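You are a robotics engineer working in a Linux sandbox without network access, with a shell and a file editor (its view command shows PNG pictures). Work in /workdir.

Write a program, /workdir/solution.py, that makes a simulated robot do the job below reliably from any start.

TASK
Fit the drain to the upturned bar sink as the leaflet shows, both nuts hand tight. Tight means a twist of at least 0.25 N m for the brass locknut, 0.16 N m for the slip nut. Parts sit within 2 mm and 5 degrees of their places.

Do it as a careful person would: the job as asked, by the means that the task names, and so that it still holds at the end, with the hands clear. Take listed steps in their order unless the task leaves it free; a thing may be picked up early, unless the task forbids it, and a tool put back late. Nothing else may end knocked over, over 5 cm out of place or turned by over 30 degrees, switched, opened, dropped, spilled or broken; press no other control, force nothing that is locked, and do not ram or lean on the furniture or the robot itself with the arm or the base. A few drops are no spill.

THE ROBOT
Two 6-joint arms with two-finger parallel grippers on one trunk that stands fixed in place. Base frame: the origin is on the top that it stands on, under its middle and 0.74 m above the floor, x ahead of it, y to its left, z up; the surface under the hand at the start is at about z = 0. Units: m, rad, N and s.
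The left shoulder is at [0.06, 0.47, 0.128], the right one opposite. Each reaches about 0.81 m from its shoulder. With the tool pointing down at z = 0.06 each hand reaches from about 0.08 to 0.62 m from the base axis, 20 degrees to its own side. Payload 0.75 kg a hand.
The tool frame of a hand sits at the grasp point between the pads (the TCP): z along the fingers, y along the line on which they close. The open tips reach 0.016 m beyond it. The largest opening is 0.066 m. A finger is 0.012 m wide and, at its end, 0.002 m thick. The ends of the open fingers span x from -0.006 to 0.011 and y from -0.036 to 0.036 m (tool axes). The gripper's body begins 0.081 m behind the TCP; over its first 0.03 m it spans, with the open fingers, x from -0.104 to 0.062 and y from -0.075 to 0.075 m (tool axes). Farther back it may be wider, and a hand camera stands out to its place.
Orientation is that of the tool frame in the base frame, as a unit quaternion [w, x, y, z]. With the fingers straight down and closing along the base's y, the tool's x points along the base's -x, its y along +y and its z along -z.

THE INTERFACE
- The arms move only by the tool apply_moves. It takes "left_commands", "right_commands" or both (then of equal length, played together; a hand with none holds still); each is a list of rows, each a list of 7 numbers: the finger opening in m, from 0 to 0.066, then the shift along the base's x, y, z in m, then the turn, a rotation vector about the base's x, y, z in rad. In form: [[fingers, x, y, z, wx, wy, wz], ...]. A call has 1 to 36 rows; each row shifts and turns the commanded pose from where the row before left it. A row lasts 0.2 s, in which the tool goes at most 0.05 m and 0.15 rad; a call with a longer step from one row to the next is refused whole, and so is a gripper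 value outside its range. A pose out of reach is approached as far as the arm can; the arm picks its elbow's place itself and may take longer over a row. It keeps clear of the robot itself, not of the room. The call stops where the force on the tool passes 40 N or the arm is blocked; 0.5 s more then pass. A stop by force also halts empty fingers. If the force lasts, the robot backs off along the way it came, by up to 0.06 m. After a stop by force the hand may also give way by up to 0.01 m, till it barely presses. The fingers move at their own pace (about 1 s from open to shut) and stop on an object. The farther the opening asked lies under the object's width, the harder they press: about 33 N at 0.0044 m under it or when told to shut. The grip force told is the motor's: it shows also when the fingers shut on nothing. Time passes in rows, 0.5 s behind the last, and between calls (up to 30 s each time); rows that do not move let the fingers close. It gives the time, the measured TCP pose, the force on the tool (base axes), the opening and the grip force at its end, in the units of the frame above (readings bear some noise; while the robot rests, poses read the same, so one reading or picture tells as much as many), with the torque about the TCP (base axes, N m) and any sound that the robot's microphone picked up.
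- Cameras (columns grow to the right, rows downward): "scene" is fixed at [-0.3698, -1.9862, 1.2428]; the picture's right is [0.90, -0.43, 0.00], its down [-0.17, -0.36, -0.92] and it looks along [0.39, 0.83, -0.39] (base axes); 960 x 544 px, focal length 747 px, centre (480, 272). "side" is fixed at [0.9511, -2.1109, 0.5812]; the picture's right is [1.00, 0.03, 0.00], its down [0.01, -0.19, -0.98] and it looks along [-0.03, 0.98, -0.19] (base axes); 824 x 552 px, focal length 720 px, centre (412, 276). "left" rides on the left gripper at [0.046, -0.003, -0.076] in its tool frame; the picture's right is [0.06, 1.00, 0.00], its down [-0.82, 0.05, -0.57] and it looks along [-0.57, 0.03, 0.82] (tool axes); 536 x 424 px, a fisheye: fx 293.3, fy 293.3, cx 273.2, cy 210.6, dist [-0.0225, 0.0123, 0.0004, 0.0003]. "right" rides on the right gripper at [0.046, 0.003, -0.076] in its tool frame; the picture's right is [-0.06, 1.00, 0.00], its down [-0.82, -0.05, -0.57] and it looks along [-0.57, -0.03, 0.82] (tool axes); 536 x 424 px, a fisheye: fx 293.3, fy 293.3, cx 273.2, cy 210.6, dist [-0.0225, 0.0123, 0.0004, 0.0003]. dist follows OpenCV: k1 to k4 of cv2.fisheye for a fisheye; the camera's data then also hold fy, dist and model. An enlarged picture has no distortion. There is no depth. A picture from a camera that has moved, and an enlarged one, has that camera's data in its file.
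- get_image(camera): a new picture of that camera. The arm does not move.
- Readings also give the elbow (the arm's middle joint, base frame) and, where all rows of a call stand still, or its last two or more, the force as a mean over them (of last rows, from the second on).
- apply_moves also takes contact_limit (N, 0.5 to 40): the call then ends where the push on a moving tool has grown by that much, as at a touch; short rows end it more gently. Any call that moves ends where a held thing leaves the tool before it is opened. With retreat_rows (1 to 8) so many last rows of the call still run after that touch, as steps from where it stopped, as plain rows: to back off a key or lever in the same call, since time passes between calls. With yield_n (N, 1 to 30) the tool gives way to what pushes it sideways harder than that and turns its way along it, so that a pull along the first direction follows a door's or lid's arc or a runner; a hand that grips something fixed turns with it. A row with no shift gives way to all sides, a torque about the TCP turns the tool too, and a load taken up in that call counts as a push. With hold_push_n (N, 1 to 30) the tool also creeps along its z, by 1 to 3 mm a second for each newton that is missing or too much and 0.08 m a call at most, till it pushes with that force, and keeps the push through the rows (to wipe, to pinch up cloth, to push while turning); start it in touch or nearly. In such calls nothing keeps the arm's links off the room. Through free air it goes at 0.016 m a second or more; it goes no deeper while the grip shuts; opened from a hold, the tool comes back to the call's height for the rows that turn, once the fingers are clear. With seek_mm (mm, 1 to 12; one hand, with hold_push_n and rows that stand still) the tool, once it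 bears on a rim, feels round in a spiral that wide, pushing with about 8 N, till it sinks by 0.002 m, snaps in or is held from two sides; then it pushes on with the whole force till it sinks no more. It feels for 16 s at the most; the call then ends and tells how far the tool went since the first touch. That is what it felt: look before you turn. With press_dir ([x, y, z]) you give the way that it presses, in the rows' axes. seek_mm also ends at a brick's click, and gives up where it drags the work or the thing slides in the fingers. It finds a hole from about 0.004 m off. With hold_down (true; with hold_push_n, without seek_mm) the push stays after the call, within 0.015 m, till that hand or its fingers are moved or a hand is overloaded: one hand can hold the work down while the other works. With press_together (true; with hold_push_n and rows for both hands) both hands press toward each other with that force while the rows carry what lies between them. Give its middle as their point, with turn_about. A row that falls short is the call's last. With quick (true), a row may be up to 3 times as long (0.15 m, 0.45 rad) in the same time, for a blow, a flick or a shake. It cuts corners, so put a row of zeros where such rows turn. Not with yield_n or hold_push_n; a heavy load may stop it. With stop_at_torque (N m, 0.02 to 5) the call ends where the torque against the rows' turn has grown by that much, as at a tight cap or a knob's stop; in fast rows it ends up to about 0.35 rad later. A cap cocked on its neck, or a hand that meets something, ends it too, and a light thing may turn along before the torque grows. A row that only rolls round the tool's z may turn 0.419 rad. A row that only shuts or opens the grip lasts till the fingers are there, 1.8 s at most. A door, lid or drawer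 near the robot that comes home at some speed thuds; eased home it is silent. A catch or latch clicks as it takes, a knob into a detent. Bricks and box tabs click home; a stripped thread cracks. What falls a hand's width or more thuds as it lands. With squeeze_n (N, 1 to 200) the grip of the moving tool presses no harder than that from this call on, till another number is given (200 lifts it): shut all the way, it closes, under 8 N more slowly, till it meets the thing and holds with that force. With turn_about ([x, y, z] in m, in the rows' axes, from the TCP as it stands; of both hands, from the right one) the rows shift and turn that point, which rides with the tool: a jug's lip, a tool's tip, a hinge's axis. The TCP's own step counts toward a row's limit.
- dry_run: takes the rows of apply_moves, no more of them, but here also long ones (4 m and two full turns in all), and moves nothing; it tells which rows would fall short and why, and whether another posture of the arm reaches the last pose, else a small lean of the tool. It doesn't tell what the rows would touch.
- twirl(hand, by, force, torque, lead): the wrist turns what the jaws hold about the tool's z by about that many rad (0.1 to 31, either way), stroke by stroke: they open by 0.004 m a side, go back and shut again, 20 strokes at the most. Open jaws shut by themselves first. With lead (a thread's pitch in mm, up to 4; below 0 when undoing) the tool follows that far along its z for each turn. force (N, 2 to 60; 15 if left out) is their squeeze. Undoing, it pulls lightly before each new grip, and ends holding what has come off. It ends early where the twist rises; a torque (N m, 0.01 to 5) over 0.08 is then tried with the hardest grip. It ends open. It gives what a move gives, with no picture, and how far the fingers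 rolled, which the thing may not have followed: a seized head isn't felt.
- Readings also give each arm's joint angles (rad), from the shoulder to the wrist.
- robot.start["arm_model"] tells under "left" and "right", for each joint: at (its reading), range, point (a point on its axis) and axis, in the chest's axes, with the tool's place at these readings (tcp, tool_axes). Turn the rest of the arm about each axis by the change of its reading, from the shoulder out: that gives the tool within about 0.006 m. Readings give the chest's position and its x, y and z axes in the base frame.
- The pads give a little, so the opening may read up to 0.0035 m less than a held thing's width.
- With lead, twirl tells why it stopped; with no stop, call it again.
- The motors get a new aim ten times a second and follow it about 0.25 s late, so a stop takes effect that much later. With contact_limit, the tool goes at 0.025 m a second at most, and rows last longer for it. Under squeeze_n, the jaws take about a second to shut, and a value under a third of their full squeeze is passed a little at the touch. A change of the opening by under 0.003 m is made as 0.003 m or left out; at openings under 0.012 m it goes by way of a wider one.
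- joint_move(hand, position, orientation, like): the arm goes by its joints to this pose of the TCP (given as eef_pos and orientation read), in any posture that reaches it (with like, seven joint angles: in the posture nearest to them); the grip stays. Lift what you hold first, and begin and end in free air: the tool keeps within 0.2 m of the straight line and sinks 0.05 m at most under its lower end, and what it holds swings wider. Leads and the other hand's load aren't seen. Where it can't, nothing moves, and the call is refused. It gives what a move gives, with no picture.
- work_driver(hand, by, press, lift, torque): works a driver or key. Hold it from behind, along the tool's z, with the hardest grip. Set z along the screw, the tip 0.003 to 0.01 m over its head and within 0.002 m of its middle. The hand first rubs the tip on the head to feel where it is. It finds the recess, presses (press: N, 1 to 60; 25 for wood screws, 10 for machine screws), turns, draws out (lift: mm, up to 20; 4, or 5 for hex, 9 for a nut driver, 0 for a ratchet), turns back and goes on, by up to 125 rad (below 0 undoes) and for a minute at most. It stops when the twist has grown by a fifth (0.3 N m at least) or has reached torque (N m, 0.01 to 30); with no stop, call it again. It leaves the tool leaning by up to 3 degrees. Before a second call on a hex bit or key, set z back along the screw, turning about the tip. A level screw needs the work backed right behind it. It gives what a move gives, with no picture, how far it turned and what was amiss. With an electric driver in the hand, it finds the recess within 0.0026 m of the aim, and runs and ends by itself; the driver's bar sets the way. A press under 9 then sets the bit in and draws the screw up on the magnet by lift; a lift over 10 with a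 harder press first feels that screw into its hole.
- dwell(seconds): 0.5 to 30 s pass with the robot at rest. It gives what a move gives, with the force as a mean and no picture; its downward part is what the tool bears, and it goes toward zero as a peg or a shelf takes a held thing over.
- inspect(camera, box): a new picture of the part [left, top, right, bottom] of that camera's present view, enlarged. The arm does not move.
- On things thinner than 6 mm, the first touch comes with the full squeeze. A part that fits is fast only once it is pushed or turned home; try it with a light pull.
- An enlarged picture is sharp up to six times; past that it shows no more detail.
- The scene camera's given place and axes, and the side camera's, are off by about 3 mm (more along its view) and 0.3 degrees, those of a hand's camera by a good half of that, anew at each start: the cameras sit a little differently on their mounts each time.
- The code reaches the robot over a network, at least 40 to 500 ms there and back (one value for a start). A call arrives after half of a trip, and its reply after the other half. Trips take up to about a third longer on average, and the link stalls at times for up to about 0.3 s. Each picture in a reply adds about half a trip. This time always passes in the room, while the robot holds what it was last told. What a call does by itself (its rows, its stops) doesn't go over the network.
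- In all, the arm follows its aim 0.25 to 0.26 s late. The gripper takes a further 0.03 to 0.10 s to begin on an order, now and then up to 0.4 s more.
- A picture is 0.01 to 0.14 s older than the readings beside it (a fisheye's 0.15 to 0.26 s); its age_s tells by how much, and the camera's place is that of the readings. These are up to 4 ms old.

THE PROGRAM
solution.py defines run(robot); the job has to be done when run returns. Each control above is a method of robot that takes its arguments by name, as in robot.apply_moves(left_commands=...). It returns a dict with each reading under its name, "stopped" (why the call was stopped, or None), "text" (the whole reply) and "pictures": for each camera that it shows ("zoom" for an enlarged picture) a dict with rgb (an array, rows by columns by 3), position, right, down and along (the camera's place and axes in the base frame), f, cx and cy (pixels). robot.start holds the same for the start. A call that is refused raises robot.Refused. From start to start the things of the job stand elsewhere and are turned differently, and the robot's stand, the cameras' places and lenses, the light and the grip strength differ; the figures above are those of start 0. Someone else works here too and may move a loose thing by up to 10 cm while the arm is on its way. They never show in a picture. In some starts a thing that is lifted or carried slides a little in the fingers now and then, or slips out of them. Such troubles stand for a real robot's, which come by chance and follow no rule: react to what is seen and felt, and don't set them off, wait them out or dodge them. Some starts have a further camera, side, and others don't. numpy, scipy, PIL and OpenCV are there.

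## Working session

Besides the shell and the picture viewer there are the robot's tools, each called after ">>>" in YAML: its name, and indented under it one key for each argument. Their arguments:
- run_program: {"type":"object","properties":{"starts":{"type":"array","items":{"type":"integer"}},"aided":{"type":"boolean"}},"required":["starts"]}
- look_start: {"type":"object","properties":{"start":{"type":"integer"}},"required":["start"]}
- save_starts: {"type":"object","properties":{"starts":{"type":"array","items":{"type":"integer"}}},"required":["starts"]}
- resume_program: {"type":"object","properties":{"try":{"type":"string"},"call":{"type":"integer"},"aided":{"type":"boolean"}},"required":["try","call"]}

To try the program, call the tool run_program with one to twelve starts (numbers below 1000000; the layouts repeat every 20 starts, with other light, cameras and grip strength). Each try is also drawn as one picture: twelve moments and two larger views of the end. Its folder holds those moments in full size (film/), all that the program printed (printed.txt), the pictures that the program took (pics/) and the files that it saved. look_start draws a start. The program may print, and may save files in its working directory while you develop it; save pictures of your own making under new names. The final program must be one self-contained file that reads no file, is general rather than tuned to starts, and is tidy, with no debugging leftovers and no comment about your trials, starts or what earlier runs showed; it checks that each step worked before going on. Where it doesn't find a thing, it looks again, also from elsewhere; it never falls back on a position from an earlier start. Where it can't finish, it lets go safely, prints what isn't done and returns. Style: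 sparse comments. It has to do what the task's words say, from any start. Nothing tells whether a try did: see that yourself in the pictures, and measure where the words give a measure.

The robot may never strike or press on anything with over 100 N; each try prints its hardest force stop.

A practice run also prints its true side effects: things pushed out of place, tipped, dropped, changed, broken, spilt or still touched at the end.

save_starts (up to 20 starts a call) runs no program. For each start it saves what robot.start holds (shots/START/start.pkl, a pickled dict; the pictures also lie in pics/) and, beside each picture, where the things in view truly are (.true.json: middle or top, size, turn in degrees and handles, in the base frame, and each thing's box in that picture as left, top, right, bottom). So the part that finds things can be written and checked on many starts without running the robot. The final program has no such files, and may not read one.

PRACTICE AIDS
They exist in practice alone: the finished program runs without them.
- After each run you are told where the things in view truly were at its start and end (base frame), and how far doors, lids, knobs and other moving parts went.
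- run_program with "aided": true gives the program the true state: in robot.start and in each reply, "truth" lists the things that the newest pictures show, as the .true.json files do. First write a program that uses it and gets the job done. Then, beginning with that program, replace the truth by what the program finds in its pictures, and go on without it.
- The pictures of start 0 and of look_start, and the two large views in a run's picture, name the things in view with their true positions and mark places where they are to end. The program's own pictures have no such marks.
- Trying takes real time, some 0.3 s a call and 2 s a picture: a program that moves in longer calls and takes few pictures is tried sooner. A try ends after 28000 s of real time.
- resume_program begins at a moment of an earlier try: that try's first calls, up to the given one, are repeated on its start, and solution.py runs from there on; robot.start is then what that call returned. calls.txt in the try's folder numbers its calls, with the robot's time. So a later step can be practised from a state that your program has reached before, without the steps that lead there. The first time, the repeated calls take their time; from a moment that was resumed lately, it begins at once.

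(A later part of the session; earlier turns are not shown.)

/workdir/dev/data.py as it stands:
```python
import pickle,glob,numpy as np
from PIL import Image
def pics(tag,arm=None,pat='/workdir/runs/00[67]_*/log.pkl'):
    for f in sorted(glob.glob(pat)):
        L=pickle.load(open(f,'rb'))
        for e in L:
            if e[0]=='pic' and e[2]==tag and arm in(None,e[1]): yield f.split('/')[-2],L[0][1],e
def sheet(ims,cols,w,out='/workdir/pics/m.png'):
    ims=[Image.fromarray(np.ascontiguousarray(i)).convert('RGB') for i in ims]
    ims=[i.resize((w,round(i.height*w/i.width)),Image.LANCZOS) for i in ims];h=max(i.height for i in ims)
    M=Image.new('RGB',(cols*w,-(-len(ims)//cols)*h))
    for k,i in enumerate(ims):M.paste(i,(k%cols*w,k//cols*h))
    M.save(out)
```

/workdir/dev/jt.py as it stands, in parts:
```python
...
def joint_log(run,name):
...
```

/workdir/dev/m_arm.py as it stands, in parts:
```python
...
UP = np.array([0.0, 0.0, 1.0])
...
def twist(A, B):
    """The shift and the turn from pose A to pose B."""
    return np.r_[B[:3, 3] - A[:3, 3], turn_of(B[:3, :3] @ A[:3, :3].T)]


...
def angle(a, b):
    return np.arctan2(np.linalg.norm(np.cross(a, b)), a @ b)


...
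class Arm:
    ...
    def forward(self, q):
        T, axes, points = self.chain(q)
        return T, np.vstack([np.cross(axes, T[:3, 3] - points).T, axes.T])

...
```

```bash
cd /workdir/dev; cat m_see.py m_find.py d_log.py full.py mv.py jt.py
```

```text
def camera_of(picture):
    axes = np.array([picture["right"], picture["down"], picture["along"]]).T
    return frame(turn(turn_of(axes)), picture["position"])


class View:
    """A hand camera's picture."""

    def __init__(self, picture, tool, mount, width):
        self.tool, self.pose, self.width = tool, tool @ mount, width
        self.eye = self.pose[:3, 3]
        self.f, self.centre = picture["f"], np.array([picture["cx"], picture["cy"]])
        self.dist = picture["dist"] if picture.get("model") == "fisheye" else None
        self.rgb = picture["rgb"]
        self.size = np.array(self.rgb.shape[1::-1])
        self.log = cv2.GaussianBlur(np.log(self.rgb.astype(np.float32) + 25), (0, 0), 0.7)

    def project(self, P):
        X = (P - self.eye) @ self.pose[:3, :3]
        if self.dist is None:
            gain = 1 / np.maximum(X[..., 2], 1e-3)
        else:
            r = np.hypot(X[..., 0], X[..., 1]) + 1e-12
            t = np.arctan2(r, X[..., 2])
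            gain = t * np.polyval([*self.dist[::-1], 1.0], t * t) / r
        return self.centre + self.f * X[..., :2] * gain[..., None]

    def sample(self, uv):
        grid = (uv - 0.5).astype(np.float32)
        return cv2.remap(self.log, grid, None, cv2.INTER_LINEAR, borderMode=cv2.BORDER_REPLICATE)

    def inside(self, uv):
        ok = ((uv > 3) & (uv < self.size - 3)).all(-1)
        return ok if self.dist is None else ok & (np.linalg.norm(uv - self.centre, axis=-1) < 305)

    def on_finger(self, P, margin=0.001):
        """Whether the line of sight through each point meets a finger, taken as a wedge."""
        eye = apply(inverse(self.tool), self.eye)
        ray = apply(inverse(self.tool), P) - eye
        hit = np.zeros(P.shape[:-1], bool)
        for side in (1, -1):
            enter, leave = np.zeros(hit.shape), np.full(hit.shape, 99.0)
            for *normal, limit in ((0, 0, 1, 0.016), (0, -side, 0, -self.width / 2),
                                   (-1, 0, 0.166, 0.0049), (1, 0, 0.166, 0.011),
                                   (0, side, 0.55, 0.011 + self.width / 2)):
                rate, room = ray @ normal, limit + margin - eye @ normal
                t = room / np.where(np.abs(rate) < 1e-9, 1e-9, rate)
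                enter = np.where(rate < 0, np.maximum(enter, t), enter)
                leave = np.where(rate < 0, leave, np.minimum(leave, t))
            hit |= enter < leave
        return hit


def circle(count):
    a = (np.arange(count) + 0.5) * 2 * np.pi / count
    return np.c_[np.cos(a), np.sin(a), 0 * a]


class Lathe:
    """A turned shape, in mm: tubes (inner r, outer r, foot z, top z), and the rims and walls that show as edges.

    tone weighs the log colour channels so that the shape stands out from what lies round it.
    """

    def __init__(self, tubes, rims, walls, tone):
        self.tubes = np.array(tubes, float) / 1000
        self.rims = np.array(rims, float) / 1000
        self.walls = np.array(walls, float).reshape(-1, 3) / 1000
        self.tone = np.array(tone, float)
        self.radius = self.tubes[:, 1].max()
        self.foot, self.top = self.tubes[:, 2].min(), self.tubes[:, 3].max()

    def at(self, height):
        """The same shape, moved along its axis."""
        z = np.array([0, 0, height, height])
        return Lathe(1000 * (self.tubes + z), 1000 * (self.rims + z[1:3]), 1000 * (self.walls + z[1:]), self.tone)

    def hides(self, eye, P, beyond=1.0, grow=0.0):
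        ray = (P - eye)[:, None]
        r0, r1, z0, z1 = (self.tubes + grow * np.array([-1, 1, -1, 1])).T
        rise = np.where(np.abs(ray[..., 2]) < 1e-9, 1e-9, ray[..., 2])
        a, b = (z0 - eye[2]) / rise, (z1 - eye[2]) / rise
        enter, leave = np.maximum(np.minimum(a, b), 0), np.minimum(np.maximum(a, b), beyond)
        flat = ray[..., :2]
        nearest = np.clip(-(flat @ eye[:2]) / ((flat * flat).sum(-1) + 1e-12), enter, leave)
        r = [np.linalg.norm(eye[:2] + flat * t[..., None], axis=-1) for t in (enter, leave, nearest)]
        return ((enter < leave) & (np.maximum(r[0], r[1]) > r0) & (r[2] < r1)).any(1)

    def lines(self, eye):
        ring = circle(64)
        P = [ring * r + UP * z for r, z in self.rims]
        tangent = [np.cross(UP, ring)] * len(P)
        for r, z0, z1 in self.walls:
            z = np.linspace(z0, z1, int((z1 - z0) / 0.003) + 3)[1:-1, None]
            for side in (1, -1):
                a = np.arctan2(eye[1], eye[0]) + side * np.arccos(min(1, r / (np.hypot(*eye[:2]) + 1e-9)))
                P.append(np.array([np.cos(a), np.sin(a), 0]) * r + UP * z)
                tangent.append(np.tile(UP, (len(z), 1)))
        return np.concatenate(P), np.concatenate(tangent)

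    def outline(self, eye):
        """Edge points, the way across each edge, and +1 or -1 where that way leaves or enters the shape."""
        P, tangent = self.lines(eye)
        across = unit(np.cross(tangent, P - eye))
        seen = ~self.hides(eye, P, grow=-0.00008)
        ahead, behind = (self.hides(eye, P + across * d, 9.0) for d in (0.0003, -0.0003))
        return P, across, behind * 1.0 - ahead, seen


class Flat:
    """Straight edges, each given by its two ends in mm and the way out of the shape."""

    def __init__(self, edges, spacing, thickness=0.0, tone=(-0.33, -0.33, -0.33)):
        self.thickness, self.tone = thickness, np.array(tone)
        P, along, out = [], [], []
        for a, b, way in np.array(edges, float) / 1000:
            t = np.linspace(0, 1, int(np.linalg.norm(b - a) / spacing) + 3)[1:-1, None]
            P.append(a + (b - a) * t)
            along.append(np.tile(b - a, (len(t), 1)))
            out.append(np.tile(way, (len(t), 1)))
        self.P, self.along, self.out = np.concatenate(P), np.concatenate(along), np.concatenate(out)

    def outline(self, eye):
        P = self.P - UP * self.thickness * (((eye - self.P) * self.out).sum(1) > 0)[:, None]
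        across = unit(np.cross(self.along, P - eye))
        return P, across, np.sign((across * self.out).sum(1)), np.ones(len(P), bool)


def finger_edges(width):
    edges = []
    for y in (500 * width, -500 * width):
        edges += [((-1.5, y, 16), (7.6, y, 16), (0, 0, 1)), ((-2.4, y, 15), (-8.2, y, -20), (-1, 0, 0)),
                  ((8.4, y, 15), (15.8, y, -8), (1, 0, 0))]
    return Flat(edges, 0.0012)


def oblong(x, y, middle, z):
    return ([((2 - x, middle + s * y, z), (x - 2, middle + s * y, z), (0, s, 0)) for s in (1, -1)] +
            [((s * x, middle - y + 1, z), (s * x, middle + y - 1, z), (s, 0, 0)) for s in (1, -1)])


def ring(thickness, tone):
    return Lathe([(24.25, 30, -thickness, 0)], [(r, z) for r in (24.25, 30) for z in (0, -thickness)], [], tone)


PADS = Flat(oblong(54.3, 15.25, 59.85, -43) + oblong(54.3, 15.25, -59.85, -43), 0.003, 0.0008)
BOARD = Flat(oblong(130, 95, 0, 0), 0.01, 0.012, (0.7, 0, -0.3))
SHANK = Lathe([(15.1, 20.5, -44.5, 0), (15.1, 22.9, -44.5, -17.7)],
              [(15.1, 0), (20.5, 0), (22.9, -17.7), (22.9, -44.5)], [(22.9, -44, -19)], (0.8, 0, -0.8))
GASKET = ring(3.1, (-0.4, -0.4, -0.2))
WASHER = ring(1.5, (1, -1, 0))
LOCKNUT = Lathe([(24, 28.7, -11.8, 0), (24, 30, -11.8, -10.8)],
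                [(24, 0), (28.7, 0), (24, -11.8), (30, -11.8)], [], (0, 0.9, -0.9))
SLIP_NUT = Lathe([(21.3, 25.5, -18.3, 0), (16.44, 25.5, -2.8, 0)],
                 [(16.44, 0), (25.5, 0), (16.44, -2.8), (25.5, -18.3)], [], (-0.3, 0, 1))
TAILPIECE = Lathe([(14.95, 15.9, -98, 0), (15, 19, -99.1, -96), (13.5, 14.5, -108, -99)],
                  [(14.95, 0), (15.9, 0), (19, -96), (19, -99.1), (15.9, -96)], [(15.9, -95, -2)], (0, 0, 0))
BORE = Lathe([(0, 14.95, -0.3, 0)], [(14.95, 0), (14.95, -0.3)], [], (-0.2, -0.2, -0.1))


def edge_profiles(view, shapes, T, others, reach, fingers):
    """For each visible edge point of the shapes at pose T, the evidence of an edge along the line across it."""
    eye = apply(inverse(T), view.eye)
    found = []
    for shape in shapes:
        P, across, sign, seen = shape.outline(eye)
        for solid in shapes:
            if solid is not shape and isinstance(solid, Lathe):
                seen = seen & ~solid.hides(eye, P, grow=0.0007)
        P, across = apply(T, P), across @ T[:3, :3].T
        for solid, place in others:
            seen = seen & ~solid.hides(apply(inverse(place), view.eye), apply(inverse(place), P), grow=0.0007)
        seen = seen & view.inside(view.project(P))
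        if fingers:
            seen &= ~view.on_finger(P)
        found.append((P[seen], across[seen], sign[seen], np.tile(shape.tone, (seen.sum(), 1))))
    P, across, sign, tone = (np.concatenate(column) for column in zip(*found))
    if len(P) < 20:
        return None
    uv = view.project(P)
    side = view.project(P + 1e-4 * np.cross(across, unit(P - view.eye))) - uv
    side = unit(side)
    normal = np.c_[side[:, 1], -side[:, 0]]
    normal *= np.sign(((view.project(P + 1e-4 * across) - uv) * normal).sum(1))[:, None]
    line = uv[:, None] + np.arange(-reach - 1, reach + 2)[:, None] * normal[:, None]
    colour = sum(view.sample(line + k * side[:, None]) for k in (-1.5, 0, 1.5)) / 3
    change = colour[:, 2:] - colour[:, :-2]
    strength = np.sqrt((change ** 2).mean(-1))
    agrees = -(change * tone[:, None]).sum(-1) * sign[:, None]
    strength *= np.where(agrees > 0, 1.0, np.where(agrees < 0, 0.35, 0.8))
    slope = np.stack([((view.project(P + 1e-5 * np.eye(3)[k]) - uv) * normal).sum(1) / 1e-5 for k in range(3)], 1)
    return strength, np.c_[slope, np.cross(P - T[:3, 3], slope)], (P, uv, normal)


def crests(strength):
    """Sub-pixel places of the local maxima along each line, and how much each counts, from 0 to 1."""
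    a, b, c = strength[:, :-2], strength[:, 1:-1], strength[:, 2:]
    worth = np.where((b >= a) & (b > c), b * b / (b * b + 0.07 ** 2), 0.0)
    place = np.arange(b.shape[1]) - b.shape[1] // 2 + 0.5 * (a - c) / np.minimum(a - 2 * b + c, -1e-9)
    return np.where(worth > 0, place, 99.0), worth


def fit(view, shapes, guess, spread, others=(), fingers=True, search=True):
    """The pose near a guess at which the shapes' edges best meet the picture's, and the share of them that do.

    spread holds how far off the guess may be: three shifts and three turns, in the base axes.
    """
    rng = np.random.default_rng(0)
    spread = np.array(spread, float) + 1e-9
    T, x = guess, np.zeros(6)

    def posed(x):
        return frame(turn(x[3:]) @ guess[:3, :3], guess[:3, 3] + x[:3])

    cover = np.diag(spread ** 2)
    for stage in range(5 if search else 0):
        seen = edge_profiles(view, shapes, T, others, 30, fingers)
        if seen is None:
            return T, 0.0
        strength, J = seen[:2]
        worth, start = crests(strength)[1].astype(np.float32), x
        for _ in range(2):
            tries = rng.multivariate_normal(np.zeros(6), cover, 700, method="eigh")
            tries[0] = 0
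            offsets = (x - start + tries) @ J.T
            blur = float(np.clip(0.3 * offsets.std(0).mean(), 0.8, 4.0))
            table = np.zeros_like(worth)
            for k in range(-int(2.5 * blur), int(2.5 * blur) + 1):
                table = np.maximum(table, np.roll(worth, k, 1) * np.exp(-0.5 * (k / blur) ** 2))
            table[:, [0, -1]] = 0
            index = np.clip(np.rint(offsets).astype(int) + table.shape[1] // 2, 0, table.shape[1] - 1)
            score = table[np.arange(len(J)), index].mean(1) - 0.003 * (((x + tries) / spread) ** 2).sum(1)
            best = tries[np.argsort(-score)[:25]]
            x = x + best[:8].mean(0)
            cover = 0.25 * cover + 0.9 * np.cov(best.T)
        T = posed(x)
    for tolerance in (2.0, 1.3, 0.9, 0.7):
        seen = edge_profiles(view, shapes, T, others, 6, fingers)
        if seen is None:
            return T, 0.0
        strength, J = seen[:2]
        place, worth = crests(strength)
        rows, step = np.arange(len(J)), np.zeros(6)
        for _ in range(4):
            weight = worth / (1 + ((place - (J @ step)[:, None]) / tolerance) ** 2) ** 2
            pick = weight.argmax(1)
            w = weight[rows, pick]
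            H = J.T @ (J * w[:, None]) + np.diag(1 / spread ** 2)
            step = np.linalg.solve(H, J.T @ (w * place[rows, pick]) - x / spread ** 2)
        x = x + step
        T = posed(x)
    return T, float((worth * (np.abs(place - (J @ step)[:, None]) < 1.0)).max(1).sum() / max(len(J), 60))


def scan(view, shapes, height, yaws=(0.0,), step=0.002, count=4):
    """The likeliest upright poses of the shapes at a height, with their scores.

    The picture is unrolled round the plumb line through the camera, where going round is a mere shift.
    """
    down, round_ = np.meshgrid(np.arange(400) * 0.0033, np.arange(1080) * np.pi / 540, indexing="ij")
    rays = view.eye + 0.15 * np.dstack([np.sin(down) * np.cos(round_), np.sin(down) * np.sin(round_), -np.cos(down)])
    uv = view.project(rays)
    colour = view.sample(uv)
    colour[~view.inside(uv) | view.on_finger(rays, 0.002)] = np.nan
    stride = max(1, round(step / 0.002))
    windows = sliding_window_view(np.tile(colour, (1, 2, 1)), 1080, axis=1)[..., ::stride]
    eye, found = UP * view.eye[2], []
    for reach, yaw in product(np.arange(0, min(0.45, 2.2 * (eye[2] - height)), step), yaws):
        T = frame(turn(UP * yaw), [reach, 0, height])
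        score, known, total = 0.0, 0, 0
        for shape in shapes:
            P, across, sign, seen = shape.outline(apply(inverse(T), eye))
            keep = np.flatnonzero(seen & (sign != 0))[::2]
            sides = []
            for way in (-1, 1):
                X = apply(T, P[keep] + way * step * (sign[:, None] * across)[keep]) - eye
                row = np.rint(np.arctan2(np.hypot(X[:, 0], X[:, 1]), -X[:, 2]) / 0.0033).astype(int)
                column = np.rint(np.arctan2(X[:, 1], X[:, 0]) * 540 / np.pi).astype(int)
                sides.append(windows[np.minimum(row, 399), column % 1080])
            change = sides[0] - sides[1]
            contrast = shape.tone.astype(np.float32) @ change if shape.tone.any() else np.abs(change).mean(1)
            score = score + np.nansum(np.tanh(contrast / 0.25), 0)
            known, total = known + np.isfinite(contrast).sum(0), total + len(keep)
        score = score / np.maximum(known, 0.7 * total + 1)
        for k in np.flatnonzero((score >= maximum_filter1d(score, 41, mode="wrap")) & (score > 0.2)):
            found.append((score[k], k * stride * np.pi / 540, T))
    best = []
    for score, bearing, T in sorted(found, key=lambda item: -item[0])[:600]:
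        T = frame(turn(UP * bearing), view.eye * [1, 1, 0]) @ T
        if len(best) < count and all(np.linalg.norm(T[:3, 3] - U[:3, 3]) > 0.025 for U, _ in best):
            best.append((T, float(score)))
    return best


def stands_out(view, shape, T, others):
    """How much a ring's top differs from what lies round it in the way that its colour should, from -1 to 1."""
    inner, outer = (apply(T, circle(48) * (shape.radius + d)) for d in (-0.003, 0.006))
    seen = view.inside(view.project(outer)) & ~view.on_finger(inner) & ~view.on_finger(outer)
    for (solid, place), P in product(others, (inner, outer)):
        seen &= ~solid.hides(apply(inverse(place), view.eye), apply(inverse(place), P))
    inner, outer = view.sample(view.project(np.array([inner, outer])))
    return float(np.tanh((inner - outer)[seen] @ shape.tone / 0.25).sum() / max(seen.sum(), 12))


import pickle, time
np.set_printoptions(precision=1, suppress=True, linewidth=250)
LOG, TRUTH, TEXT, STATE = [], {}, [], dict(calls=0, t=0)
def truth_of(reply):
    return {t['name'].split()[-1]: t for t in reply.get('truth', [])}
def note(*a):
    TEXT.append(f"[{STATE['calls']} L{len(LOG)} {STATE['t']:.0f}s] " + ' '.join(f'{x:.2f}' if isinstance(x, float) else str(x) for x in a))
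class Spy:
    def __init__(self, robot):
        self.robot, self.start, self.Refused = robot, robot.start, robot.Refused
        TRUTH.update(truth_of(robot.start))
        for h in ('left', 'right'):
            if h not in self.start['pictures']:
                r = robot.get_image(camera=h); self.start['pictures'][h] = r['pictures'][h]; TRUTH.update(truth_of(r))
    def __getattr__(self, name):
        f = getattr(self.robot, name)
        def g(**k):
            r = f(**k)
            TRUTH.update(truth_of(r)); STATE['calls'] += 1; STATE['t'] = r.get('time_s', STATE['t'])
            LOG.append(('call', name, k, {a: b for a, b in r.items() if a not in ('pictures', 'truth')}))
            if r.get('stopped'): note('STOP', r['stopped'])
            return r
        return g
_fit = fit
def fit(view, shapes, guess, spread, others=(), fingers=True, search=True):
    T, s = _fit(view, shapes, guess, spread, others, fingers, search)
    LOG.append(('fit', [(type(x).__name__, vars(x)) for x in shapes], guess, list(spread), [(vars(x), P) for x, P in others], T, s, view.n))
    return T, s
_view = View.__init__
def _init(self, picture, tool, mount, width):
    _view(self, picture, tool, mount, width)
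    self.n = len(LOG)
    p = dict(picture); p['rgb'] = cv2.imencode('.jpg', picture['rgb'], [cv2.IMWRITE_JPEG_QUALITY, 97, cv2.IMWRITE_JPEG_SAMPLING_FACTOR, cv2.IMWRITE_JPEG_SAMPLING_FACTOR_444])[1]
    LOG.append(('view', p, tool.copy(), mount.copy(), width, dict(TRUTH)))
View.__init__ = _init
def deg(R): return np.degrees(turn_of(R))
def tr(name):
    t = TRUTH.get(name.split()[-1]); return t and (t['centre'], t['foot_top_z'], t['tilt'])
def err(part, T):
    t = TRUTH.get(part.name.split()[-1])
    return t and ((apply(T, UP * part.shape.foot / 2) - t['centre']) * 1e3, t['tilt'])
def main(job):
    def run(robot):
        t0 = time.time()
        try: job(Spy(robot))
        except Failed as e: print('FAILED', e)
        finally:
            pickle.dump(LOG, open('log.pkl', 'wb')); open('trace.txt', 'w').write('\n'.join(TEXT) + '\n')
            print('real', round(time.time() - t0), 'cpu', round(time.process_time()), 'pictures', sum(e[0] == 'view' for e in LOG))
    return run
import io, base64, zlib
class _P(pickle.Pickler):
    def persistent_id(self, o):
        if isinstance(o, Spy): return 'robot'
        if isinstance(o, (type, Lathe, Flat)):
            for k, v in list(globals().items()):
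                if v is o and k[0] != '_' and getattr(o, '__module__', '') == _P.__module__: return k
def snapshot(b, name):
    for h in (b.left, b.right):
        h.reply = {k: v for k, v in h.reply.items() if k not in ('pictures', 'truth', 'arm_model')}
        h.lens.rgb = h.lens.log = None
    f = io.BytesIO(); _P(f).dump((b, dict(TRUTH)))
    open(f'snap_{name}.txt', 'w').write(f"{STATE['calls']} " + base64.b64encode(zlib.compress(f.getvalue())).decode())
    note('SNAP', name, STATE['calls'])
def restore(robot):
    class U(pickle.Unpickler):
        def persistent_load(self, k): return robot if k == 'robot' else globals()[k]
    n, data = SNAP.split()
    b, t = U(io.BytesIO(zlib.decompress(base64.b64decode(data)))).load()
    TRUTH.update({**t, **TRUTH}); STATE['calls'] += int(n)
    return b


def job(robot):
    b = restore(robot) if 'SNAP' in globals() else Job(robot)
    b.work(); b.finish()
    note('END', [tr(p.name) for p in b.parts], tr('sink'))
run = main(job)
import pickle,sys,glob,numpy as np
# mv.py RUN [thresh mm]: when the sink/board/leaflet moved
for run in sorted(glob.glob(f'/workdir/runs/{sys.argv[1]}*')):
    L=pickle.load(open(run+'/log.pkl','rb'));th=float(sys.argv[2]) if len(sys.argv)>2 else 2.5
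    print(run[14:]);last={};n=0;out=[]
    for i,e in enumerate(L):
        if e[0]=='call': n+=1
        if e[0]=='view':
            for k in ('sink','board','leaflet'):
                if k in e[5]:
                    p=np.array(e[5][k]['centre'][:2])*1e3
                    if k in last and np.linalg.norm(p-last[k])>th: out.append(f'{k[:2]}@{n}/L{i}{np.round(p-last[k]).astype(int)}');last[k]=p
                    last.setdefault(k,p)
    print('  ',' '.join(out))
    print('  ',' '.join(l.split()[-2]+'@'+l.split()[-1] for l in open(run+'/trace.txt') if 'SNAP' in l and ('_on' in l or 'tight' in l)))
from lib import *
class Fake:
    def __init__(s,k): s.start=pickle.load(open(f'/workdir/shots/{k%20}/start.pkl','rb'))
def joint_log(run,name):
    L=load(run);k=int(run.split('start')[1]);A=Arm(Fake(k),name);out=[];n=0;C=None
    for i,e in enumerate(L):
        if e[0]!='call': continue
        n+=1
        if e[1]!='apply_moves': continue
        r=e[3];A.read(r);rows=e[2].get(name+'_commands')
        if C is None: C=A.forward(A.aim)[0] if r["time_s"]<10 else A.pose.copy()
        if rows is None: continue
        for w in rows: C=frame(turn(w[4:])@C[:3,:3],C[:3,3]+w[1:4])
        if r['stopped']: C=A.pose
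        aim=A.solve(C,A.q)
        if aim is not None: out.append((n,len(rows),aim,A.q.copy(),A.force.copy(),A.pose.copy(),A.forward(A.q)[1].T@np.r_[A.force,A.torque]))
    return A,out
if __name__=='__main__':
    A,o=joint_log(sys.argv[1],sys.argv[2]);lo,hi=map(int,sys.argv[3:5]);np.set_printoptions(precision=0,formatter={'float':lambda x:f'{x:5.0f}'})
    for a,b in zip(o,o[1:]):
        if lo<=b[0]<=hi: print(b[0],b[1],'daim',(b[2]-a[2])*1e3,'dq',(b[3]-a[3])*1e3,'lag',(b[2]-b[3])*1e3,'F',b[4])
```

```bash
cd /workdir/dev; python3 mv.py 051; grep -n "tail_on" -A200 ../runs/051_start1/trace.txt | grep -E "nut|swung|FAILED|SNAP|felt" | cut -c1-200 | head -90
```

```text
051_start1
   bo@48/L109[ -47 -106] bo@62/L135[ 47 106] bo@227/L519[ -47 -106] bo@241/L545[ 47 106] bo@274/L631[ -47 -106] bo@281/L642[ 47 106] bo@385/L841[ -47 -106] bo@389/L847[ 47 105] bo@422/L928[ -47 -105] bo@438/L956[ 47 105] si@504/L1107[ 5 -4] si@513/L1119[-2 -2] si@551/L1199[ 6 -3] si@589/L1279[ 7 -3] si@627/L1359[ 5 -5] si@665/L1439[ 4 -3] si@712/L1531[ 4 -4] si@721/L1543[-1 -3] si@759/L1623[9 1] si@768/L1635[ 2 -2] si@808/L1714[-2  7]
   gask_on@223 wash_on@265 lock_on@305 lock_tight@367 tail_on@419 slip_on@472 slip_on@519 slip_on@557 slip_on@595 slip_on@633 slip_on@680 slip_on@727 slip_on@770 slip_tight@809
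051_start2
   le@206/L473[ -1 250] le@221/L500[   1 -250] bo@328/L705[-61 -94] le@328/L705[ -1 250] bo@331/L710[61 94] le@331/L710[   1 -250] bo@366/L796[-61 -94] bo@381/L823[61 94] si@465/L1019[ 3 -2] si@474/L1031[-5 -4] si@512/L1111[ 3 -2] si@521/L1123[-2 -4] si@568/L1239[ 0 -4] si@606/L1319[ 2 -2] si@644/L1366[-2  4]
   gask_on@121 wash_on@203 lock_on@245 lock_tight@309 tail_on@363 slip_on@433 slip_on@480 slip_on@527 slip_on@574 slip_tight@651
051_start3
   bo@47/L102[-43 -85] bo@63/L130[43 85] bo@81/L180[-43 -85] bo@97/L214[43 85] bo@128/L297[-43 -85] bo@137/L310[43 85] bo@259/L552[-43 -85] bo@263/L558[43 85] bo@301/L650[-43 -85] bo@306/L664[43 85] bo@311/L673[-43 -85] bo@327/L701[43 85] si@415/L876[3 0]
   gask_on@77 wash_on@119 lock_on@175 lock_tight@241 tail_on@297 slip_on@356 slip_tight@480
051_start5
   le@272/L569[  1 251] le@276/L575[  -1 -251] si@458/L952[-2 -3] si@467/L964[6 7] si@476/L976[-2 -8]
   gask_on@102 wash_on@148 lock_on@192 lock_tight@254 tail_on@300 slip_on@381 slip_on@482 slip_tight@533
051_start6
   si@366/L823[ 49 -40] bo@366/L823[  8 -17] le@366/L823[14 -1] si@591/L1327[-4  4] si@638/L1443[-3  2] si@656/L1467[ 2 -2] si@731/L1560[ 3 -2]
   gask_on@226 wash_on@266 lock_on@307 lock_on@370 lock_tight@396 tail_on@462 slip_on@559 slip_on@606 slip_tight@732
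051_start7
   si@224/L501[62 -6] bo@224/L501[  6 -14] le@224/L501[15  0] le@245/L552[ -8 283] le@260/L572[   8 -283]
   gask_on@75 wash_on@122 lock_on@165 lock_on@228 lock_tight@256 tail_on@316 slip_on@396 slip_tight@511
256:[419 L925 618s] SNAP tail_on 419
257-[419 L925 618s] plan slip nut 0.66 right 34.38 16.03
267-[441 L966 658s] SNAP slip_over 441
281-[464 L1028 684s] SNAP slip_down 464
283-[472 L1044 700s]   on drain slip nut 0.77 0.68 [ 0.6 -1.2 15.8] [-0.1  0.4] [76.7 75.4] ([0.202, 0.09, 0.158], [0.148, 0.167], 0)
284-[472 L1044 700s] SNAP slip_on 472
286-[478 L1057 710s]   nut [ 0.2 -0.1 16. ] 0.62 0.61 S [206.6  89.  150.4] tool [-7.1 23.6 48.9] (0.167, -35.0, [0.202, 0.09])
287-[480 L1062 713s]   nut [ 0.3 -0.2 15.8] 0.64 0.61 S [205.8  89.  151. ] tool [-2.4  8.9 28.4] (0.167, -35.0, [0.202, 0.09])
288-[482 L1067 715s]   nut [ 0.1 -0.1 15.7] 0.66 0.61 S [205.8  89.1 151.7] tool [ 0.2 -0.3 14.7] (0.167, -35.0, [0.202, 0.09])
289-[484 L1072 720s]   nut [-1.   0.1 16.8] 0.69 0.67 S [206.2  89.8 150.7] tool [-5.  -0.6  9.8] (0.167, -35.0, [0.202, 0.09])
290-[486 L1077 723s]   nut [ 0.1  0.3 16.6] 0.67 0.68 S [205.6  89.6 150.4] tool [-1.6  1.4 15.2] (0.167, -35.0, [0.202, 0.09])
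291-[488 L1082 726s]   nut [ 0.4 -0.2 16.4] 0.58 0.59 S [205.7  88.9 150.5] tool [ 4.7  2.3 18.5] (0.167, -35.0, [0.202, 0.09])
292-[490 L1087 730s]   nut [-0.1  0.1 16.4] 0.66 0.63 S [205.6  87.7 150.6] tool [ 4.2 -1.  19.9] (0.167, -35.0, [0.202, 0.09])
293-[492 L1092 734s]   nut [-0.2 -0.1 16.2] 0.81 0.75 S [204.5  86.5 150.6] tool [ 0.9 -1.7 18.5] (0.167, -35.0, [0.202, 0.09])
294-[495 L1098 742s]   nut [-0.7  0.3 16.9] 0.56 0.70 S [206.   89.7 150.6] tool [-3.5 -0.  11.1] (0.167, -35.0, [0.202, 0.09])
295-[497 L1100 748s]    swung 0.03
296-[498 L1101 750s]    swung 0.08
297-[499 L1102 753s]    swung 0.04
298-[500 L1103 755s]    swung -0.02
299-[504 L1110 765s]   nut [ 0.7  0.  15.9] 0.67 0.64 S [208.7  86.  150.8] tool [-6.8  4.  12. ] (0.166, 167.0, [0.207, 0.086])
300-[506 L1112 771s]    swung 0.00
301-[507 L1113 773s]    swung 0.03
302-[508 L1114 776s]    swung 0.02
303-[509 L1115 779s]    swung 0.00
304-[513 L1122 788s]   nut [ 0.1  0.3 14.8] 0.72 0.68 S [208.1  83.7 150.8] tool [-5.7  6.  11.2] (0.165, 18.0, [0.205, 0.084])
305-[513 L1122 788s] FAILED the sink has shifted
307-[519 L1136 797s]   on drain slip nut 0.79 0.70 [ 0.8 -1.4 12.7] [-0.3  1.1] [79.4 79.4] ([0.205, 0.084, 0.156], [0.146, 0.165], 0)
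308-[519 L1136 797s] SNAP slip_on 519
310-[525 L1149 806s]   nut [ 0.   0.2 13.1] 0.65 0.58 S [209.2  82.2 151.6] tool [-8.4 23.6 45.1] (0.165, 18.0, [0.205, 0.084])
311-[527 L1154 810s]   nut [ 0.1 -0.3 12.8] 0.63 0.59 S [209.   83.1 152.3] tool [-1.9  7.6 24. ] (0.165, 18.0, [0.205, 0.084])
312-[529 L1159 812s]   nut [ 0.1 -0.2 12.7] 0.67 0.63 S [209.   83.1 152.6] tool [ 0.6  0.7 12.5] (0.165, 18.0, [0.205, 0.084])
313-[531 L1164 817s]   nut [-1.   0.3 15.1] 0.65 0.65 S [209.   83.6 150.6] tool [-6.  -1.5  8. ] (0.165, 18.0, [0.205, 0.084])
314-[533 L1169 820s]   nut [ 0.2  0.3 14.9] 0.60 0.65 S [209.   83.5 150.7] tool [-0.6  2.  13. ] (0.165, 18.0, [0.205, 0.084])
315-[535 L1174 823s]   nut [ 0.2 -0.2 14.6] 0.61 0.62 S [209.3  82.9 150.4] tool [ 3.   2.4 16.6] (0.165, 18.0, [0.205, 0.084])
316-[537 L1179 827s]   nut [-0.   0.  14.6] 0.70 0.64 S [208.7  81.7 150.8] tool [ 4.6 -1.3 17.7] (0.165, 18.0, [0.205, 0.084])
317-[539 L1184 830s]   nut [-0.2 -0.1 14.4] 0.80 0.75 S [207.9  80.6 150.5] tool [ 1.6 -1.1 17.8] (0.165, 18.0, [0.205, 0.084])
318-[542 L1190 839s]   nut [-0.7  0.1 15. ] 0.65 0.70 S [209.   83.9 150.9] tool [-4.2 -0.9 10. ] (0.165, 18.0, [0.205, 0.084])
319-[544 L1192 845s]    swung 0.01
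320-[545 L1193 847s]    swung -0.03
321-[546 L1194 850s]    swung 0.02
322-[547 L1195 853s]    swung 0.01
323-[551 L1202 862s]   nut [ 0.1  0.3 14. ] 0.71 0.67 S [213.7  80.2 150.8] tool [-9.7  3.2 10.5] (0.164, -133.0, [0.211, 0.081])
324-[551 L1202 862s] FAILED the sink has shifted
326-[557 L1216 871s]   on drain slip nut 0.77 0.63 [ 0.8 -1.  12.1] [-0.4  1.1] [77.1 75.9] ([0.211, 0.081, 0.155], [0.145, 0.164], 0)
327-[557 L1216 871s] SNAP slip_on 557
329-[563 L1229 881s]   nut [ 0.2 -0.4 11.7] 0.59 0.59 S [214.7  80.2 152.6] tool [-8.7 22.5 42.2] (0.164, -133.0, [0.211, 0.081])
330-[565 L1234 884s]   nut [ 0.1 -0.2 11.6] 0.58 0.59 S [214.8  79.7 152.7] tool [-3.4  8.8 24. ] (0.164, -133.0, [0.211, 0.081])
331-[567 L1239 886s]   nut [ 0.2 -0.2 11.5] 0.56 0.58 S [214.8  79.9 153.1] tool [ 0.6  0.1 11.4] (0.164, -133.0, [0.211, 0.081])
332-[569 L1244 891s]   nut [-0.8  0.2 14. ] 0.66 0.64 S [214.9  80.3 150.6] tool [-6.5 -2.4  7. ] (0.164, -133.0, [0.211, 0.081])
333-[571 L1249 894s]   nut [ 0.3  0.3 13.9] 0.67 0.66 S [214.6  80.2 150.6] tool [-0.8  2.  11.8] (0.164, -133.0, [0.211, 0.081])
334-[573 L1254 898s]   nut [ 0.4 -0.4 13.5] 0.52 0.60 S [214.5  79.7 150.5] tool [ 3.6  2.8 15.1] (0.164, -133.0, [0.211, 0.081])
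335-[575 L1259 901s]   nut [-0.1 -0.  13.5] 0.72 0.65 S [214.6  78.4 150.8] tool [ 4.6 -1.  17.6] (0.164, -133.0, [0.211, 0.081])
336-[577 L1264 905s]   nut [-0.2 -0.2 13.4] 0.84 0.77 S [213.7  77.3 150.6] tool [ 0.4 -1.3 16.4] (0.164, -133.0, [0.211, 0.081])
337-[580 L1270 914s]   nut [-0.6  0.2 13.9] 0.69 0.67 S [214.7  80.6 150.9] tool [-4.5 -1.   7.5] (0.164, -133.0, [0.211, 0.081])
338-[582 L1272 919s]    swung 0.04
339-[583 L1273 922s]    swung 0.05
340-[584 L1274 924s]    swung 0.00
341-[585 L1275 927s]    swung 0.00
342-[589 L1282 937s]   nut [-0.2  0.  13.5] 0.67 0.65 S [220.2  77.4 150.6] tool [-9.9  2.6  9.1] (0.163, 78.0, [0.218, 0.078])
343-[589 L1282 937s] FAILED the sink has shifted
345-[595 L1296 945s]   on drain slip nut 0.80 0.48 [ 0.7 -0.9 12.4] [0.1 0.4] [79.8 79.8] ([0.218, 0.078, 0.154], [0.144, 0.163], 0)
346-[595 L1296 945s] SNAP slip_on 595
348-[601 L1309 955s]   nut [ 0.1 -0.5 12. ] 0.71 0.61 S [221.3  77.1 150.7] tool [-10.   22.7  45.7] (0.163, 78.0, [0.218, 0.078])
349-[603 L1314 958s]   nut [ 0.1  0.3 12.3] 0.60 0.60 S [221.3  76.2 151.1] tool [-2.7  9.2 23.4] (0.163, 78.0, [0.218, 0.078])
350-[605 L1319 960s]   nut [ 0.4 -0.6 11.6] 0.63 0.60 S [221.2  77.1 151.5] tool [ 0.6 -0.1 12.2] (0.163, 78.0, [0.218, 0.078])
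351-[607 L1324 965s]   nut [-0.9 -0.1 13. ] 0.62 0.63 S [221.6  77.8 150.7] tool [-6.8 -1.5  5.3] (0.163, 78.0, [0.218, 0.078])
352-[609 L1329 968s]   nut [ 0.3  0.2 13.1] 0.61 0.67 S [220.8  77.3 150.8] tool [-1.   2.4 10.6] (0.163, 78.0, [0.218, 0.078])
353-[611 L1334 972s]   nut [ 0.3 -0.3 12.7] 0.55 0.60 S [221.1  76.7 150.6] tool [ 3.2  2.7 14.5] (0.163, 78.0, [0.218, 0.078])
354-[613 L1339 975s]   nut [ 0.  -0.1 12.7] 0.76 0.65 S [221.1  75.4 150.6] tool [ 4.9 -1.3 17.3] (0.163, 78.0, [0.218, 0.078])
355-[615 L1344 979s]   nut [-0.1 -0.2 12.6] 0.78 0.75 S [220.2  74.4 150.7] tool [ 0.6 -1.1 15.5] (0.163, 78.0, [0.218, 0.078])
356-[618 L1350 988s]   nut [-0.3  0.1 12.7] 0.63 0.73 S [220.9  77.5 151. ] tool [-3.6  0.5  6.8] (0.163, 78.0, [0.218, 0.078])
357-[620 L1352 993s]    swung 0.01
358-[621 L1353 996s]    swung -0.04
359-[622 L1354 999s]    swung 0.02
360-[623 L1355 1002s]    swung 0.00
361-[627 L1362 1012s]   nut [ 0.6  0.2 12.1] 0.71 0.66 S [224.5  72.9 150.6] tool [-7.2  3.9  8. ] (0.162, -72.0, [0.223, 0.073])
362-[627 L1362 1012s] FAILED the sink has shifted
364-[633 L1376 1020s]   on drain slip nut 0.77 0.52 [ 0.8 -1.1 11.3] [-0.   0.4] [76.6 76.8] ([0.223, 0.073, 0.153], [0.143, 0.162], 0)
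365-[633 L1376 1020s] SNAP slip_on 633
367-[639 L1389 1029s]   nut [ 0.1 -0.3 11.1] 0.58 0.60 S [226.3  72.4 151.2] tool [-9.2 22.2 44.1] (0.162, -72.0, [0.223, 0.073])
368-[641 L1394 1032s]   nut [ 0.1  0.1 11.2] 0.60 0.55 S [226.4  71.9 150.8] tool [-2.5  8.2 24.1] (0.162, -72.0, [0.223, 0.073])
369-[643 L1399 1035s]   nut [-0.   0.6 11.5] 0.60 0.59 S [226.3  71.6 150.8] tool [ 0.2  1.4 11.3] (0.162, -72.0, [0.223, 0.073])
370-[645 L1404 1040s]   nut [-0.5  0.1 11.9] 0.60 0.69 S [226.   73.3 151.1] tool [-5.1 -2.1  3.2] (0.162, -72.0, [0.223, 0.073])
371-[647 L1409 1043s]   nut [-0.5  0.3 11.9] 0.64 0.67 S [226.8  73.  150.8] tool [-3.   2.   9.7] (0.162, -72.0, [0.223, 0.073])
372-[649 L1414 1046s]   nut [ 0.3  0.  11.7] 0.61 0.62 S [226.1  72.6 151.2] tool [ 3.7  2.5 12.3] (0.162, -72.0, [0.223, 0.073])
373-[651 L1419 1050s]   nut [ 0.2 -0.1 11.7] 0.78 0.63 S [225.9  71.2 151.1] tool [ 5.6 -0.8 17.2] (0.162, -72.0, [0.223, 0.073])
374-[653 L1424 1053s]   nut [-0.1 -0.2 11.7] 0.83 0.74 S [225.1  70.1 150.6] tool [ 0.4 -2.  14.3] (0.162, -72.0, [0.223, 0.073])
375-[656 L1430 1062s]   nut [-0.3 -0.  11.9] 0.61 0.70 S [226.   73.4 151. ] tool [-3.5 -0.2  6.2] (0.162, -72.0, [0.223, 0.073])
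376-[658 L1432 1068s]    swung 0.06
377-[659 L1433 1071s]    swung -0.03
```

```bash
cd /workdir/dev; python3 jt.py 051_start1 left 476 513; cat lib.py | head -60; grep misfit -A9 ../runs/051_start*/trace.txt | grep friction | cut -c1-220
```

```text
477 10 daim [   16   112    18   -25  -110    27] dq [    6   106    10   -15  -104    11] lag [   -9     4    24    28   -38   -39] F [    1     0     4]
479 7 daim [    6    72     3    -8   -71    11] dq [    7    69     7   -17   -75    20] lag [  -10     6    20    37   -34   -48] F [    2    -1     5]
481 5 daim [   -6    44   -14    17   -39   -16] dq [   -3    45    -4    13   -34    -6] lag [  -13     6    10    41   -39   -58] F [   -3     5    -1]
483 15 daim [  289   362  -440  -613   817  1805] dq [  277   376  -450  -564   812  1740] lag [   -1    -8    19    -8   -34     8] F [   -1     9    -3]
485 8 daim [  -50  -286   346   -41  -509  -532] dq [  -40  -261   333   -46  -491  -516] lag [  -11   -34    33    -3   -52    -8] F [   -0    -8     1]
487 8 daim [ -243  -114   119   625  -328 -1240] dq [ -238  -124   126   571  -336 -1179] lag [  -16   -23    26    51   -43   -70] F [    2    -8     2]
489 9 daim [ -232   143  -143   654   333 -1277] dq [ -239   105  -111   676   287 -1294] lag [  -10    14    -6    29     3   -52] F [   -6     6    -3]
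491 10 daim [  -46   261  -334   -17   527  -576] dq [  -56   261  -330     7   524  -598] lag [   -0    14   -10     5     7   -30] F [   -6     7    -3]
493 15 daim [  291  -382   458  -644  -808  1845] dq [  302  -348   426  -675  -766  1865] lag [  -11   -20    21    36   -36   -50] F [    2    -8     2]
494 15 daim [  275   369  -438  -575   773  1787] dq [  265   359  -438  -528   772  1729] lag [   -1   -10    21   -11   -34     8] F [   -1    10    -3]
496 1 daim [   -0    -0     0     0     0    -0] dq [    0     3    -6    -1     5     0] lag [   -1   -13    27   -10   -39     8] F [   -1     8    -0]
497 8 daim [  -44  -276   338   -34  -493  -550] dq [  -37  -248   333   -39  -487  -538] lag [   -8   -42    32    -5   -45    -4] F [    1   -12    -1]
498 8 daim [ -235  -120   117   597  -326 -1214] dq [ -218  -122   133   545  -331 -1153] lag [  -25   -40    16    47   -40   -65] F [    0   -11    -4]
499 9 daim [ -245   135  -157   660   327 -1282] dq [ -248    97  -124   664   296 -1292] lag [  -22    -2   -17    43    -9   -55] F [  -12    10   -14]
500 9 daim [  -53   261  -331    10   506  -589] dq [  -71   256  -324    35   494  -611] lag [   -4     3   -24    18     2   -33] F [  -11    13   -13]
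501 1 daim [    0    -0     0    -0    -0     0] dq [    1    -0    -1    -4     0     0] lag [   -5     3   -23    22     2   -33] F [    1    -1    -0]
502 15 daim [  305  -374   448  -642  -792  1847] dq [  308  -350   402  -654  -756  1860] lag [   -9   -21    22    34   -34   -45] F [    3    -8     2]
503 15 daim [  275   372  -415  -593   781  1791] dq [  267   361  -413  -550   781  1735] lag [   -1   -10    21   -10   -34    10] F [   -1     9    -3]
505 1 daim [   -0    -0     0    -0     0     0] dq [   -0     8   -12     0     1     0] lag [   -0   -18    32   -10   -35    10] F [    1    -0     0]
506 8 daim [  -45  -278   346   -33  -495  -549] dq [  -37  -252   343   -45  -488  -525] lag [   -8   -44    36     2   -42   -14] F [    5   -18    -1]
507 8 daim [ -236  -118   115   606  -327 -1228] dq [ -228  -122   130   556  -326 -1169] lag [  -17   -40    21    53   -44   -73] F [    5   -11    -5]
508 9 daim [ -237   138  -156   660   321 -1283] dq [ -244    91  -113   663   277 -1297] lag [  -10     7   -21    50     0   -59] F [   -8    12   -12]
509 9 daim [  -49   269  -341     9   519  -584] dq [  -66   269  -341    35   513  -608] lag [    7     7   -22    24     7   -36] F [   -6    12   -12]
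510 1 daim [    0    -0     0    -0    -0     0] dq [    1     1    -2    -5     2     1] lag [    6     6   -19    29     5   -36] F [    0     0     0]
511 15 daim [  304  -380   456  -643  -799  1850] dq [  321  -353   414  -651  -757  1866] lag [  -11   -21    23    38   -38   -53] F [    2    -7     2]
512 15 daim [  261   370  -419  -597   776  1789] dq [  251   359  -422  -547   778  1723] lag [   -1   -11    26   -13   -40    13] F [   -1     9    -3]
import os,sys,time
for _m in ('m_arm','m_see','m_find','m_hand','m_room','m_job','m_fit','m_top'):
    _f=f'/workdir/dev/{_m}.py'
    if os.path.exists(_f): exec(compile(open(_f).read(),_f,'exec'))
from data import *
np.set_printoptions(precision=2,suppress=True,linewidth=200)
def mount_of(S,h):
    w,x,y,z=S[h+'_orientation'];p=S['pictures'][h]
    return inverse(frame(Rotation.from_quat([x,y,z,w]).as_matrix(),S[h+'_eef_pos']))@frame(turn(turn_of(np.array([p['right'],p['down'],p['along']]).T)),p['position'])
def draw(view,items,scale=1,fingers=True):
    im=cv2.resize(view.rgb,None,fx=scale,fy=scale,interpolation=cv2.INTER_CUBIC)
    for shapes,T in items:
        r=edge_profiles(view,shapes,T,(),3,fingers)
        if r is None: continue
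        for u in r[2][1]: cv2.circle(im,(int((u[0]*scale-.5)*16),int((u[1]*scale-.5)*16)),14,(0,255,255),-1,cv2.LINE_AA,4)
    return im
def views(tag,arm=None):
    for name,S,e in pics(tag,arm):
        _,h,_,full,zoom,pose,width,truth=e
        M=mount_of(S,h);tool=camera_of(full)@inverse(M)
        v=View(full,tool,M,width)
        T,s=fit(v,[finger_edges(width)],v.tool,[.002]*3+[0]*3,fingers=False)
        M=inverse(T)@v.pose
        yield name,View(full,tool,M,width),(View(zoom,tool,M,width) if zoom else None),truth
def rv(T): return np.degrees(turn_of(T[:3,:3]))
import pickle
def load(run):
    import glob
    return pickle.load(open(glob.glob(f'/workdir/runs/{run}*/log.pkl')[0],'rb'))
def view_of(L,n):
    e=L[n];p=dict(e[1]);p['rgb']=cv2.imdecode(p['rgb'],1);return View(p,e[2],e[3],e[4])
def shape_of(kind,d):
    x=object.__new__(globals()[kind]);x.__dict__.update(d);return x
def fits(L):
    return [(i,e) for i,e in enumerate(L) if e[0]=='fit']
def label(im,t):
    im=np.ascontiguousarray(im);cv2.putText(im,t,(5,28),0,.9,(0,0,0),4);cv2.putText(im,t,(5,28),0,.9,(255,0,255),2);return im
def show_view(L,n,scale=1):
    v=view_of(L,n);best={}
    for i,e in fits(L):
        if e[7]==n:
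            k=str(e[1][-1][1].get('radius'))+str(e[1][-1][1].get('foot'))
            if k not in best or e[6]>best[k][6]: best[k]=e
    return label(draw(v,[([shape_of(*x) for x in e[1]],e[5]) for e in best.values()],scale),f'{n} '+' '.join(f'{e[6]:.2f}' for e in best.values()))
../runs/051_start1/trace.txt- [-0.2 -0.4 -0.4 -0.5 -0.2 -0.1]] friction [0.5 0.6 0.7 0.8 0.7 1. ] [0.7 0.5 0.4 0.8 0.7 1. ]
../runs/051_start2/trace.txt- [-0.1 -0.2 -0.1 -0.8  0.  -0.2]] friction [0.4 0.6 0.8 0.8 0.7 0.4] [0.5 0.6 0.8 0.8 0.6 0.5]
../runs/051_start3/trace.txt- [-0.6  0.5  0.1  0.3  0.4  0.3]] friction [0.7 0.7 0.7 0.8 0.7 0.9] [0.6 0.5 0.4 0.8 0.7 1. ]
../runs/051_start5/trace.txt- [-0.8  0.4  0.  -1.1  0.1 -0.2]] friction [0.4 0.6 0.7 0.8 0.7 0.4] [0.9 0.5 0.4 0.8 0.7 1. ]
../runs/051_start6/trace.txt- [-0.3  0.3 -0.4 -0.1  0.  -0. ]] friction [0.7 0.6 0.5 0.8 0.7 0.4] [0.5 0.6 0.7 0.8 0.7 1. ]
../runs/051_start7/trace.txt- [-0.2  0.5 -0.3 -0.1 -0.   0.1]] friction [0.8 0.4 0.4 0.8 0.7 1. ] [0.6 0.5 0.4 0.7 0.7 1. ]
```

```bash
cd /workdir/dev; cat > jd.py <<'E'
from jt import *
A,o=joint_log(sys.argv[1],sys.argv[2]);lo,hi,st=map(int,sys.argv[3:6]);np.set_printoptions(precision=0,formatter={'float':lambda x:f'{x:5.0f}'})
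for b in [b for b in o if lo<=b[0]<=hi][::st]:
    C=A.forward(b[2])[0];t=twist(b[5],C)
    print(b[0],b[1],'shift',t[:3]*1e3,'rot tool',b[5][:3,:3].T@t[3:]*1e3,'lag',(b[2]-b[3])*1e3,'q',b[3]*100,'lean %.2f'%angle(b[5][:3,2],-UP))
E
python3 jd.py 051_start1 left 0 480 6; python3 jd.py 051_start1 left 481 496 1
```

```text
4 15 shift [    1     0    -1] rot tool [   -0    -6     0] lag [   -3    -3     8    -0   -10    -3] q [  103    17   104     0   193     0] lean 0.01
14 16 shift [    1     2     6] rot tool [   29    -1   -17] lag [   -3   -28    14    -3   -19     8] q [  156     8   164   -58   145   164] lean 0.58
84 4 shift [   -0     1     6] rot tool [  -10   -27     5] lag [    1   -25    14    -4   -17    -3] q [  121    18   151    -3   149   -24] lean 0.04
97 4 shift [    2     0    -5] rot tool [  -10    -3     3] lag [    1     1    16    -9   -22     1] q [  122    18   161    -5   136   -24] lean 0.05
109 4 shift [   -1     0    -7] rot tool [    2    -4    -1] lag [    1     2    22     3   -28     2] q [  121    18   166    -3   130   -24] lean 0.03
122 6 shift [   -0    -0    -5] rot tool [   -4     3     4] lag [    3     2    15    -5   -19     0] q [  122    18   156    -4   143  -106] lean 0.04
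135 4 shift [    0     1    -4] rot tool [   -5     5     3] lag [    1    -1    17    -7   -18     0] q [  122    18   162    -3   137  -106] lean 0.04
147 1 shift [    1     0    -2] rot tool [  -13     2     0] lag [    1    -4    13    -9   -20     3] q [  122    18   166    -4   129  -107] lean 0.04
161 4 shift [    1     1    -3] rot tool [    5    -2     2] lag [   -4    -3    13     0   -15    -5] q [  121    18   156    -4   145   111] lean 0.06
173 4 shift [    3     4    -6] rot tool [   -9    -0    -3] lag [   -9    -0    19    -4   -12    -4] q [  121    17   163    -4   135   111] lean 0.04
184 8 shift [    1     1    13] rot tool [   42   -17     0] lag [   -5   -33     1     4   -14    -7] q [  121    14   151    -4   149   111] lean 0.04
199 4 shift [    1     0    -5] rot tool [   -4    -5     0] lag [   -1    -2    18    -3   -22     1] q [  122    19   156    -6   142    -9] lean 0.06
211 3 shift [    0    -0    -3] rot tool [    3    -4    -0] lag [   -2     1     9     3   -14    -2] q [  122    18   164    -5   132    -9] lean 0.05
224 18 shift [   -3     0    -1] rot tool [    1    -9     1] lag [   -1   -15    14     0    -8    -3] q [    1   -39   178    -3   177     4] lean 0.03
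276 3 shift [   -1    -1    -0] rot tool [    3    -8     1] lag [    2    -4    10    -2   -14     3] q [  123    86    87   -17   116    51] lean 0.30
289 5 shift [    0    -1    -2] rot tool [   -2    -5     3] lag [    1     1     8    -3   -14    -0] q [  122    -3   178    -5   111     4] lean 0.29
301 1 shift [   -0    -1    -1] rot tool [    2    -9     2] lag [   -0    -2     9     2   -16    -3] q [  122    -2   188    -5    98     5] lean 0.31
314 7 shift [    0    -2     1] rot tool [    2    19   -13] lag [   -1    -6     6     4   -19    11] q [  122    20   158    -3   141   281] lean 0.06
324 1 shift [    0    -1     0] rot tool [  -11    13     3] lag [    1    -9    12    -2   -20    -2] q [  122    20   161    -4   137  -237] lean 0.05
333 1 shift [    0    -1     2] rot tool [  -13    16     3] lag [    2   -11     8    -2   -17    -1] q [  121    20   161    -3   136  -237] lean 0.04
342 1 shift [    1    -1     3] rot tool [  -11    22     4] lag [    2   -13     7    -7   -17    -1] q [  122    20   162    -3   135  -237] lean 0.04
350 14 shift [    1    -2     4] rot tool [    6    27   -12] lag [   -2   -13     5     3   -19    10] q [  122    20   162    -4   136   282] lean 0.05
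358 3 shift [    1    -1     4] rot tool [  -12   -19     2] lag [   -2   -13     5     0   -14    -4] q [  122    20   162    -4   135   -57] lean 0.05
364 3 shift [   -0     0    -0] rot tool [    2     2    48] lag [    1     1    -1    -3     2   -47] q [  121    20   162    -3   135  -171] lean 0.04
469 18 shift [   -1     2    -2] rot tool [   21   -31    13] lag [  -21   -23    35    48   -44   -64] q [  121   -54   222    -5    80     6] lean 0.66
481 5 shift [    2    -4    -2] rot tool [   17   -23    14] lag [  -13     6    10    41   -39   -58] q [  122   -17   207    -4    65     4] lean 0.58
483 15 shift [    1    -2    -2] rot tool [   26    -2    -1] lag [   -1    -8    19    -8   -34     8] q [  149    21   162   -60   146   178] lean 0.61
485 8 shift [    1     2     4] rot tool [   43   -19     1] lag [  -11   -34    33    -3   -52    -8] q [  145    -5   196   -65    97   127] lean 0.63
487 8 shift [   -0     1     4] rot tool [   22   -39    15] lag [  -16   -23    26    51   -43   -70] q [  122   -18   208    -8    63     9] lean 0.60
489 9 shift [    2    -3    -1] rot tool [   10   -16    23] lag [  -10    14    -6    29     3   -52] q [   98    -7   197    60    92  -120] lean 0.61
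491 10 shift [    0    -2    -2] rot tool [    8    -7    27] lag [   -0    14   -10     5     7   -30] q [   92    19   164    60   144  -180] lean 0.61
493 15 shift [   -1     0     3] rot tool [   18   -33    12] lag [  -11   -20    21    36   -36   -50] q [  122   -16   207    -7    68     6] lean 0.56
494 15 shift [    2    -1    -2] rot tool [   26    -4    -1] lag [   -1   -10    21   -11   -34     8] q [  149    20   163   -60   145   179] lean 0.61
496 1 shift [    1    -1    -2] rot tool [   28    -3     1] lag [   -1   -13    27   -10   -39     8] q [  149    20   163   -60   146   179] lean 0.61
```

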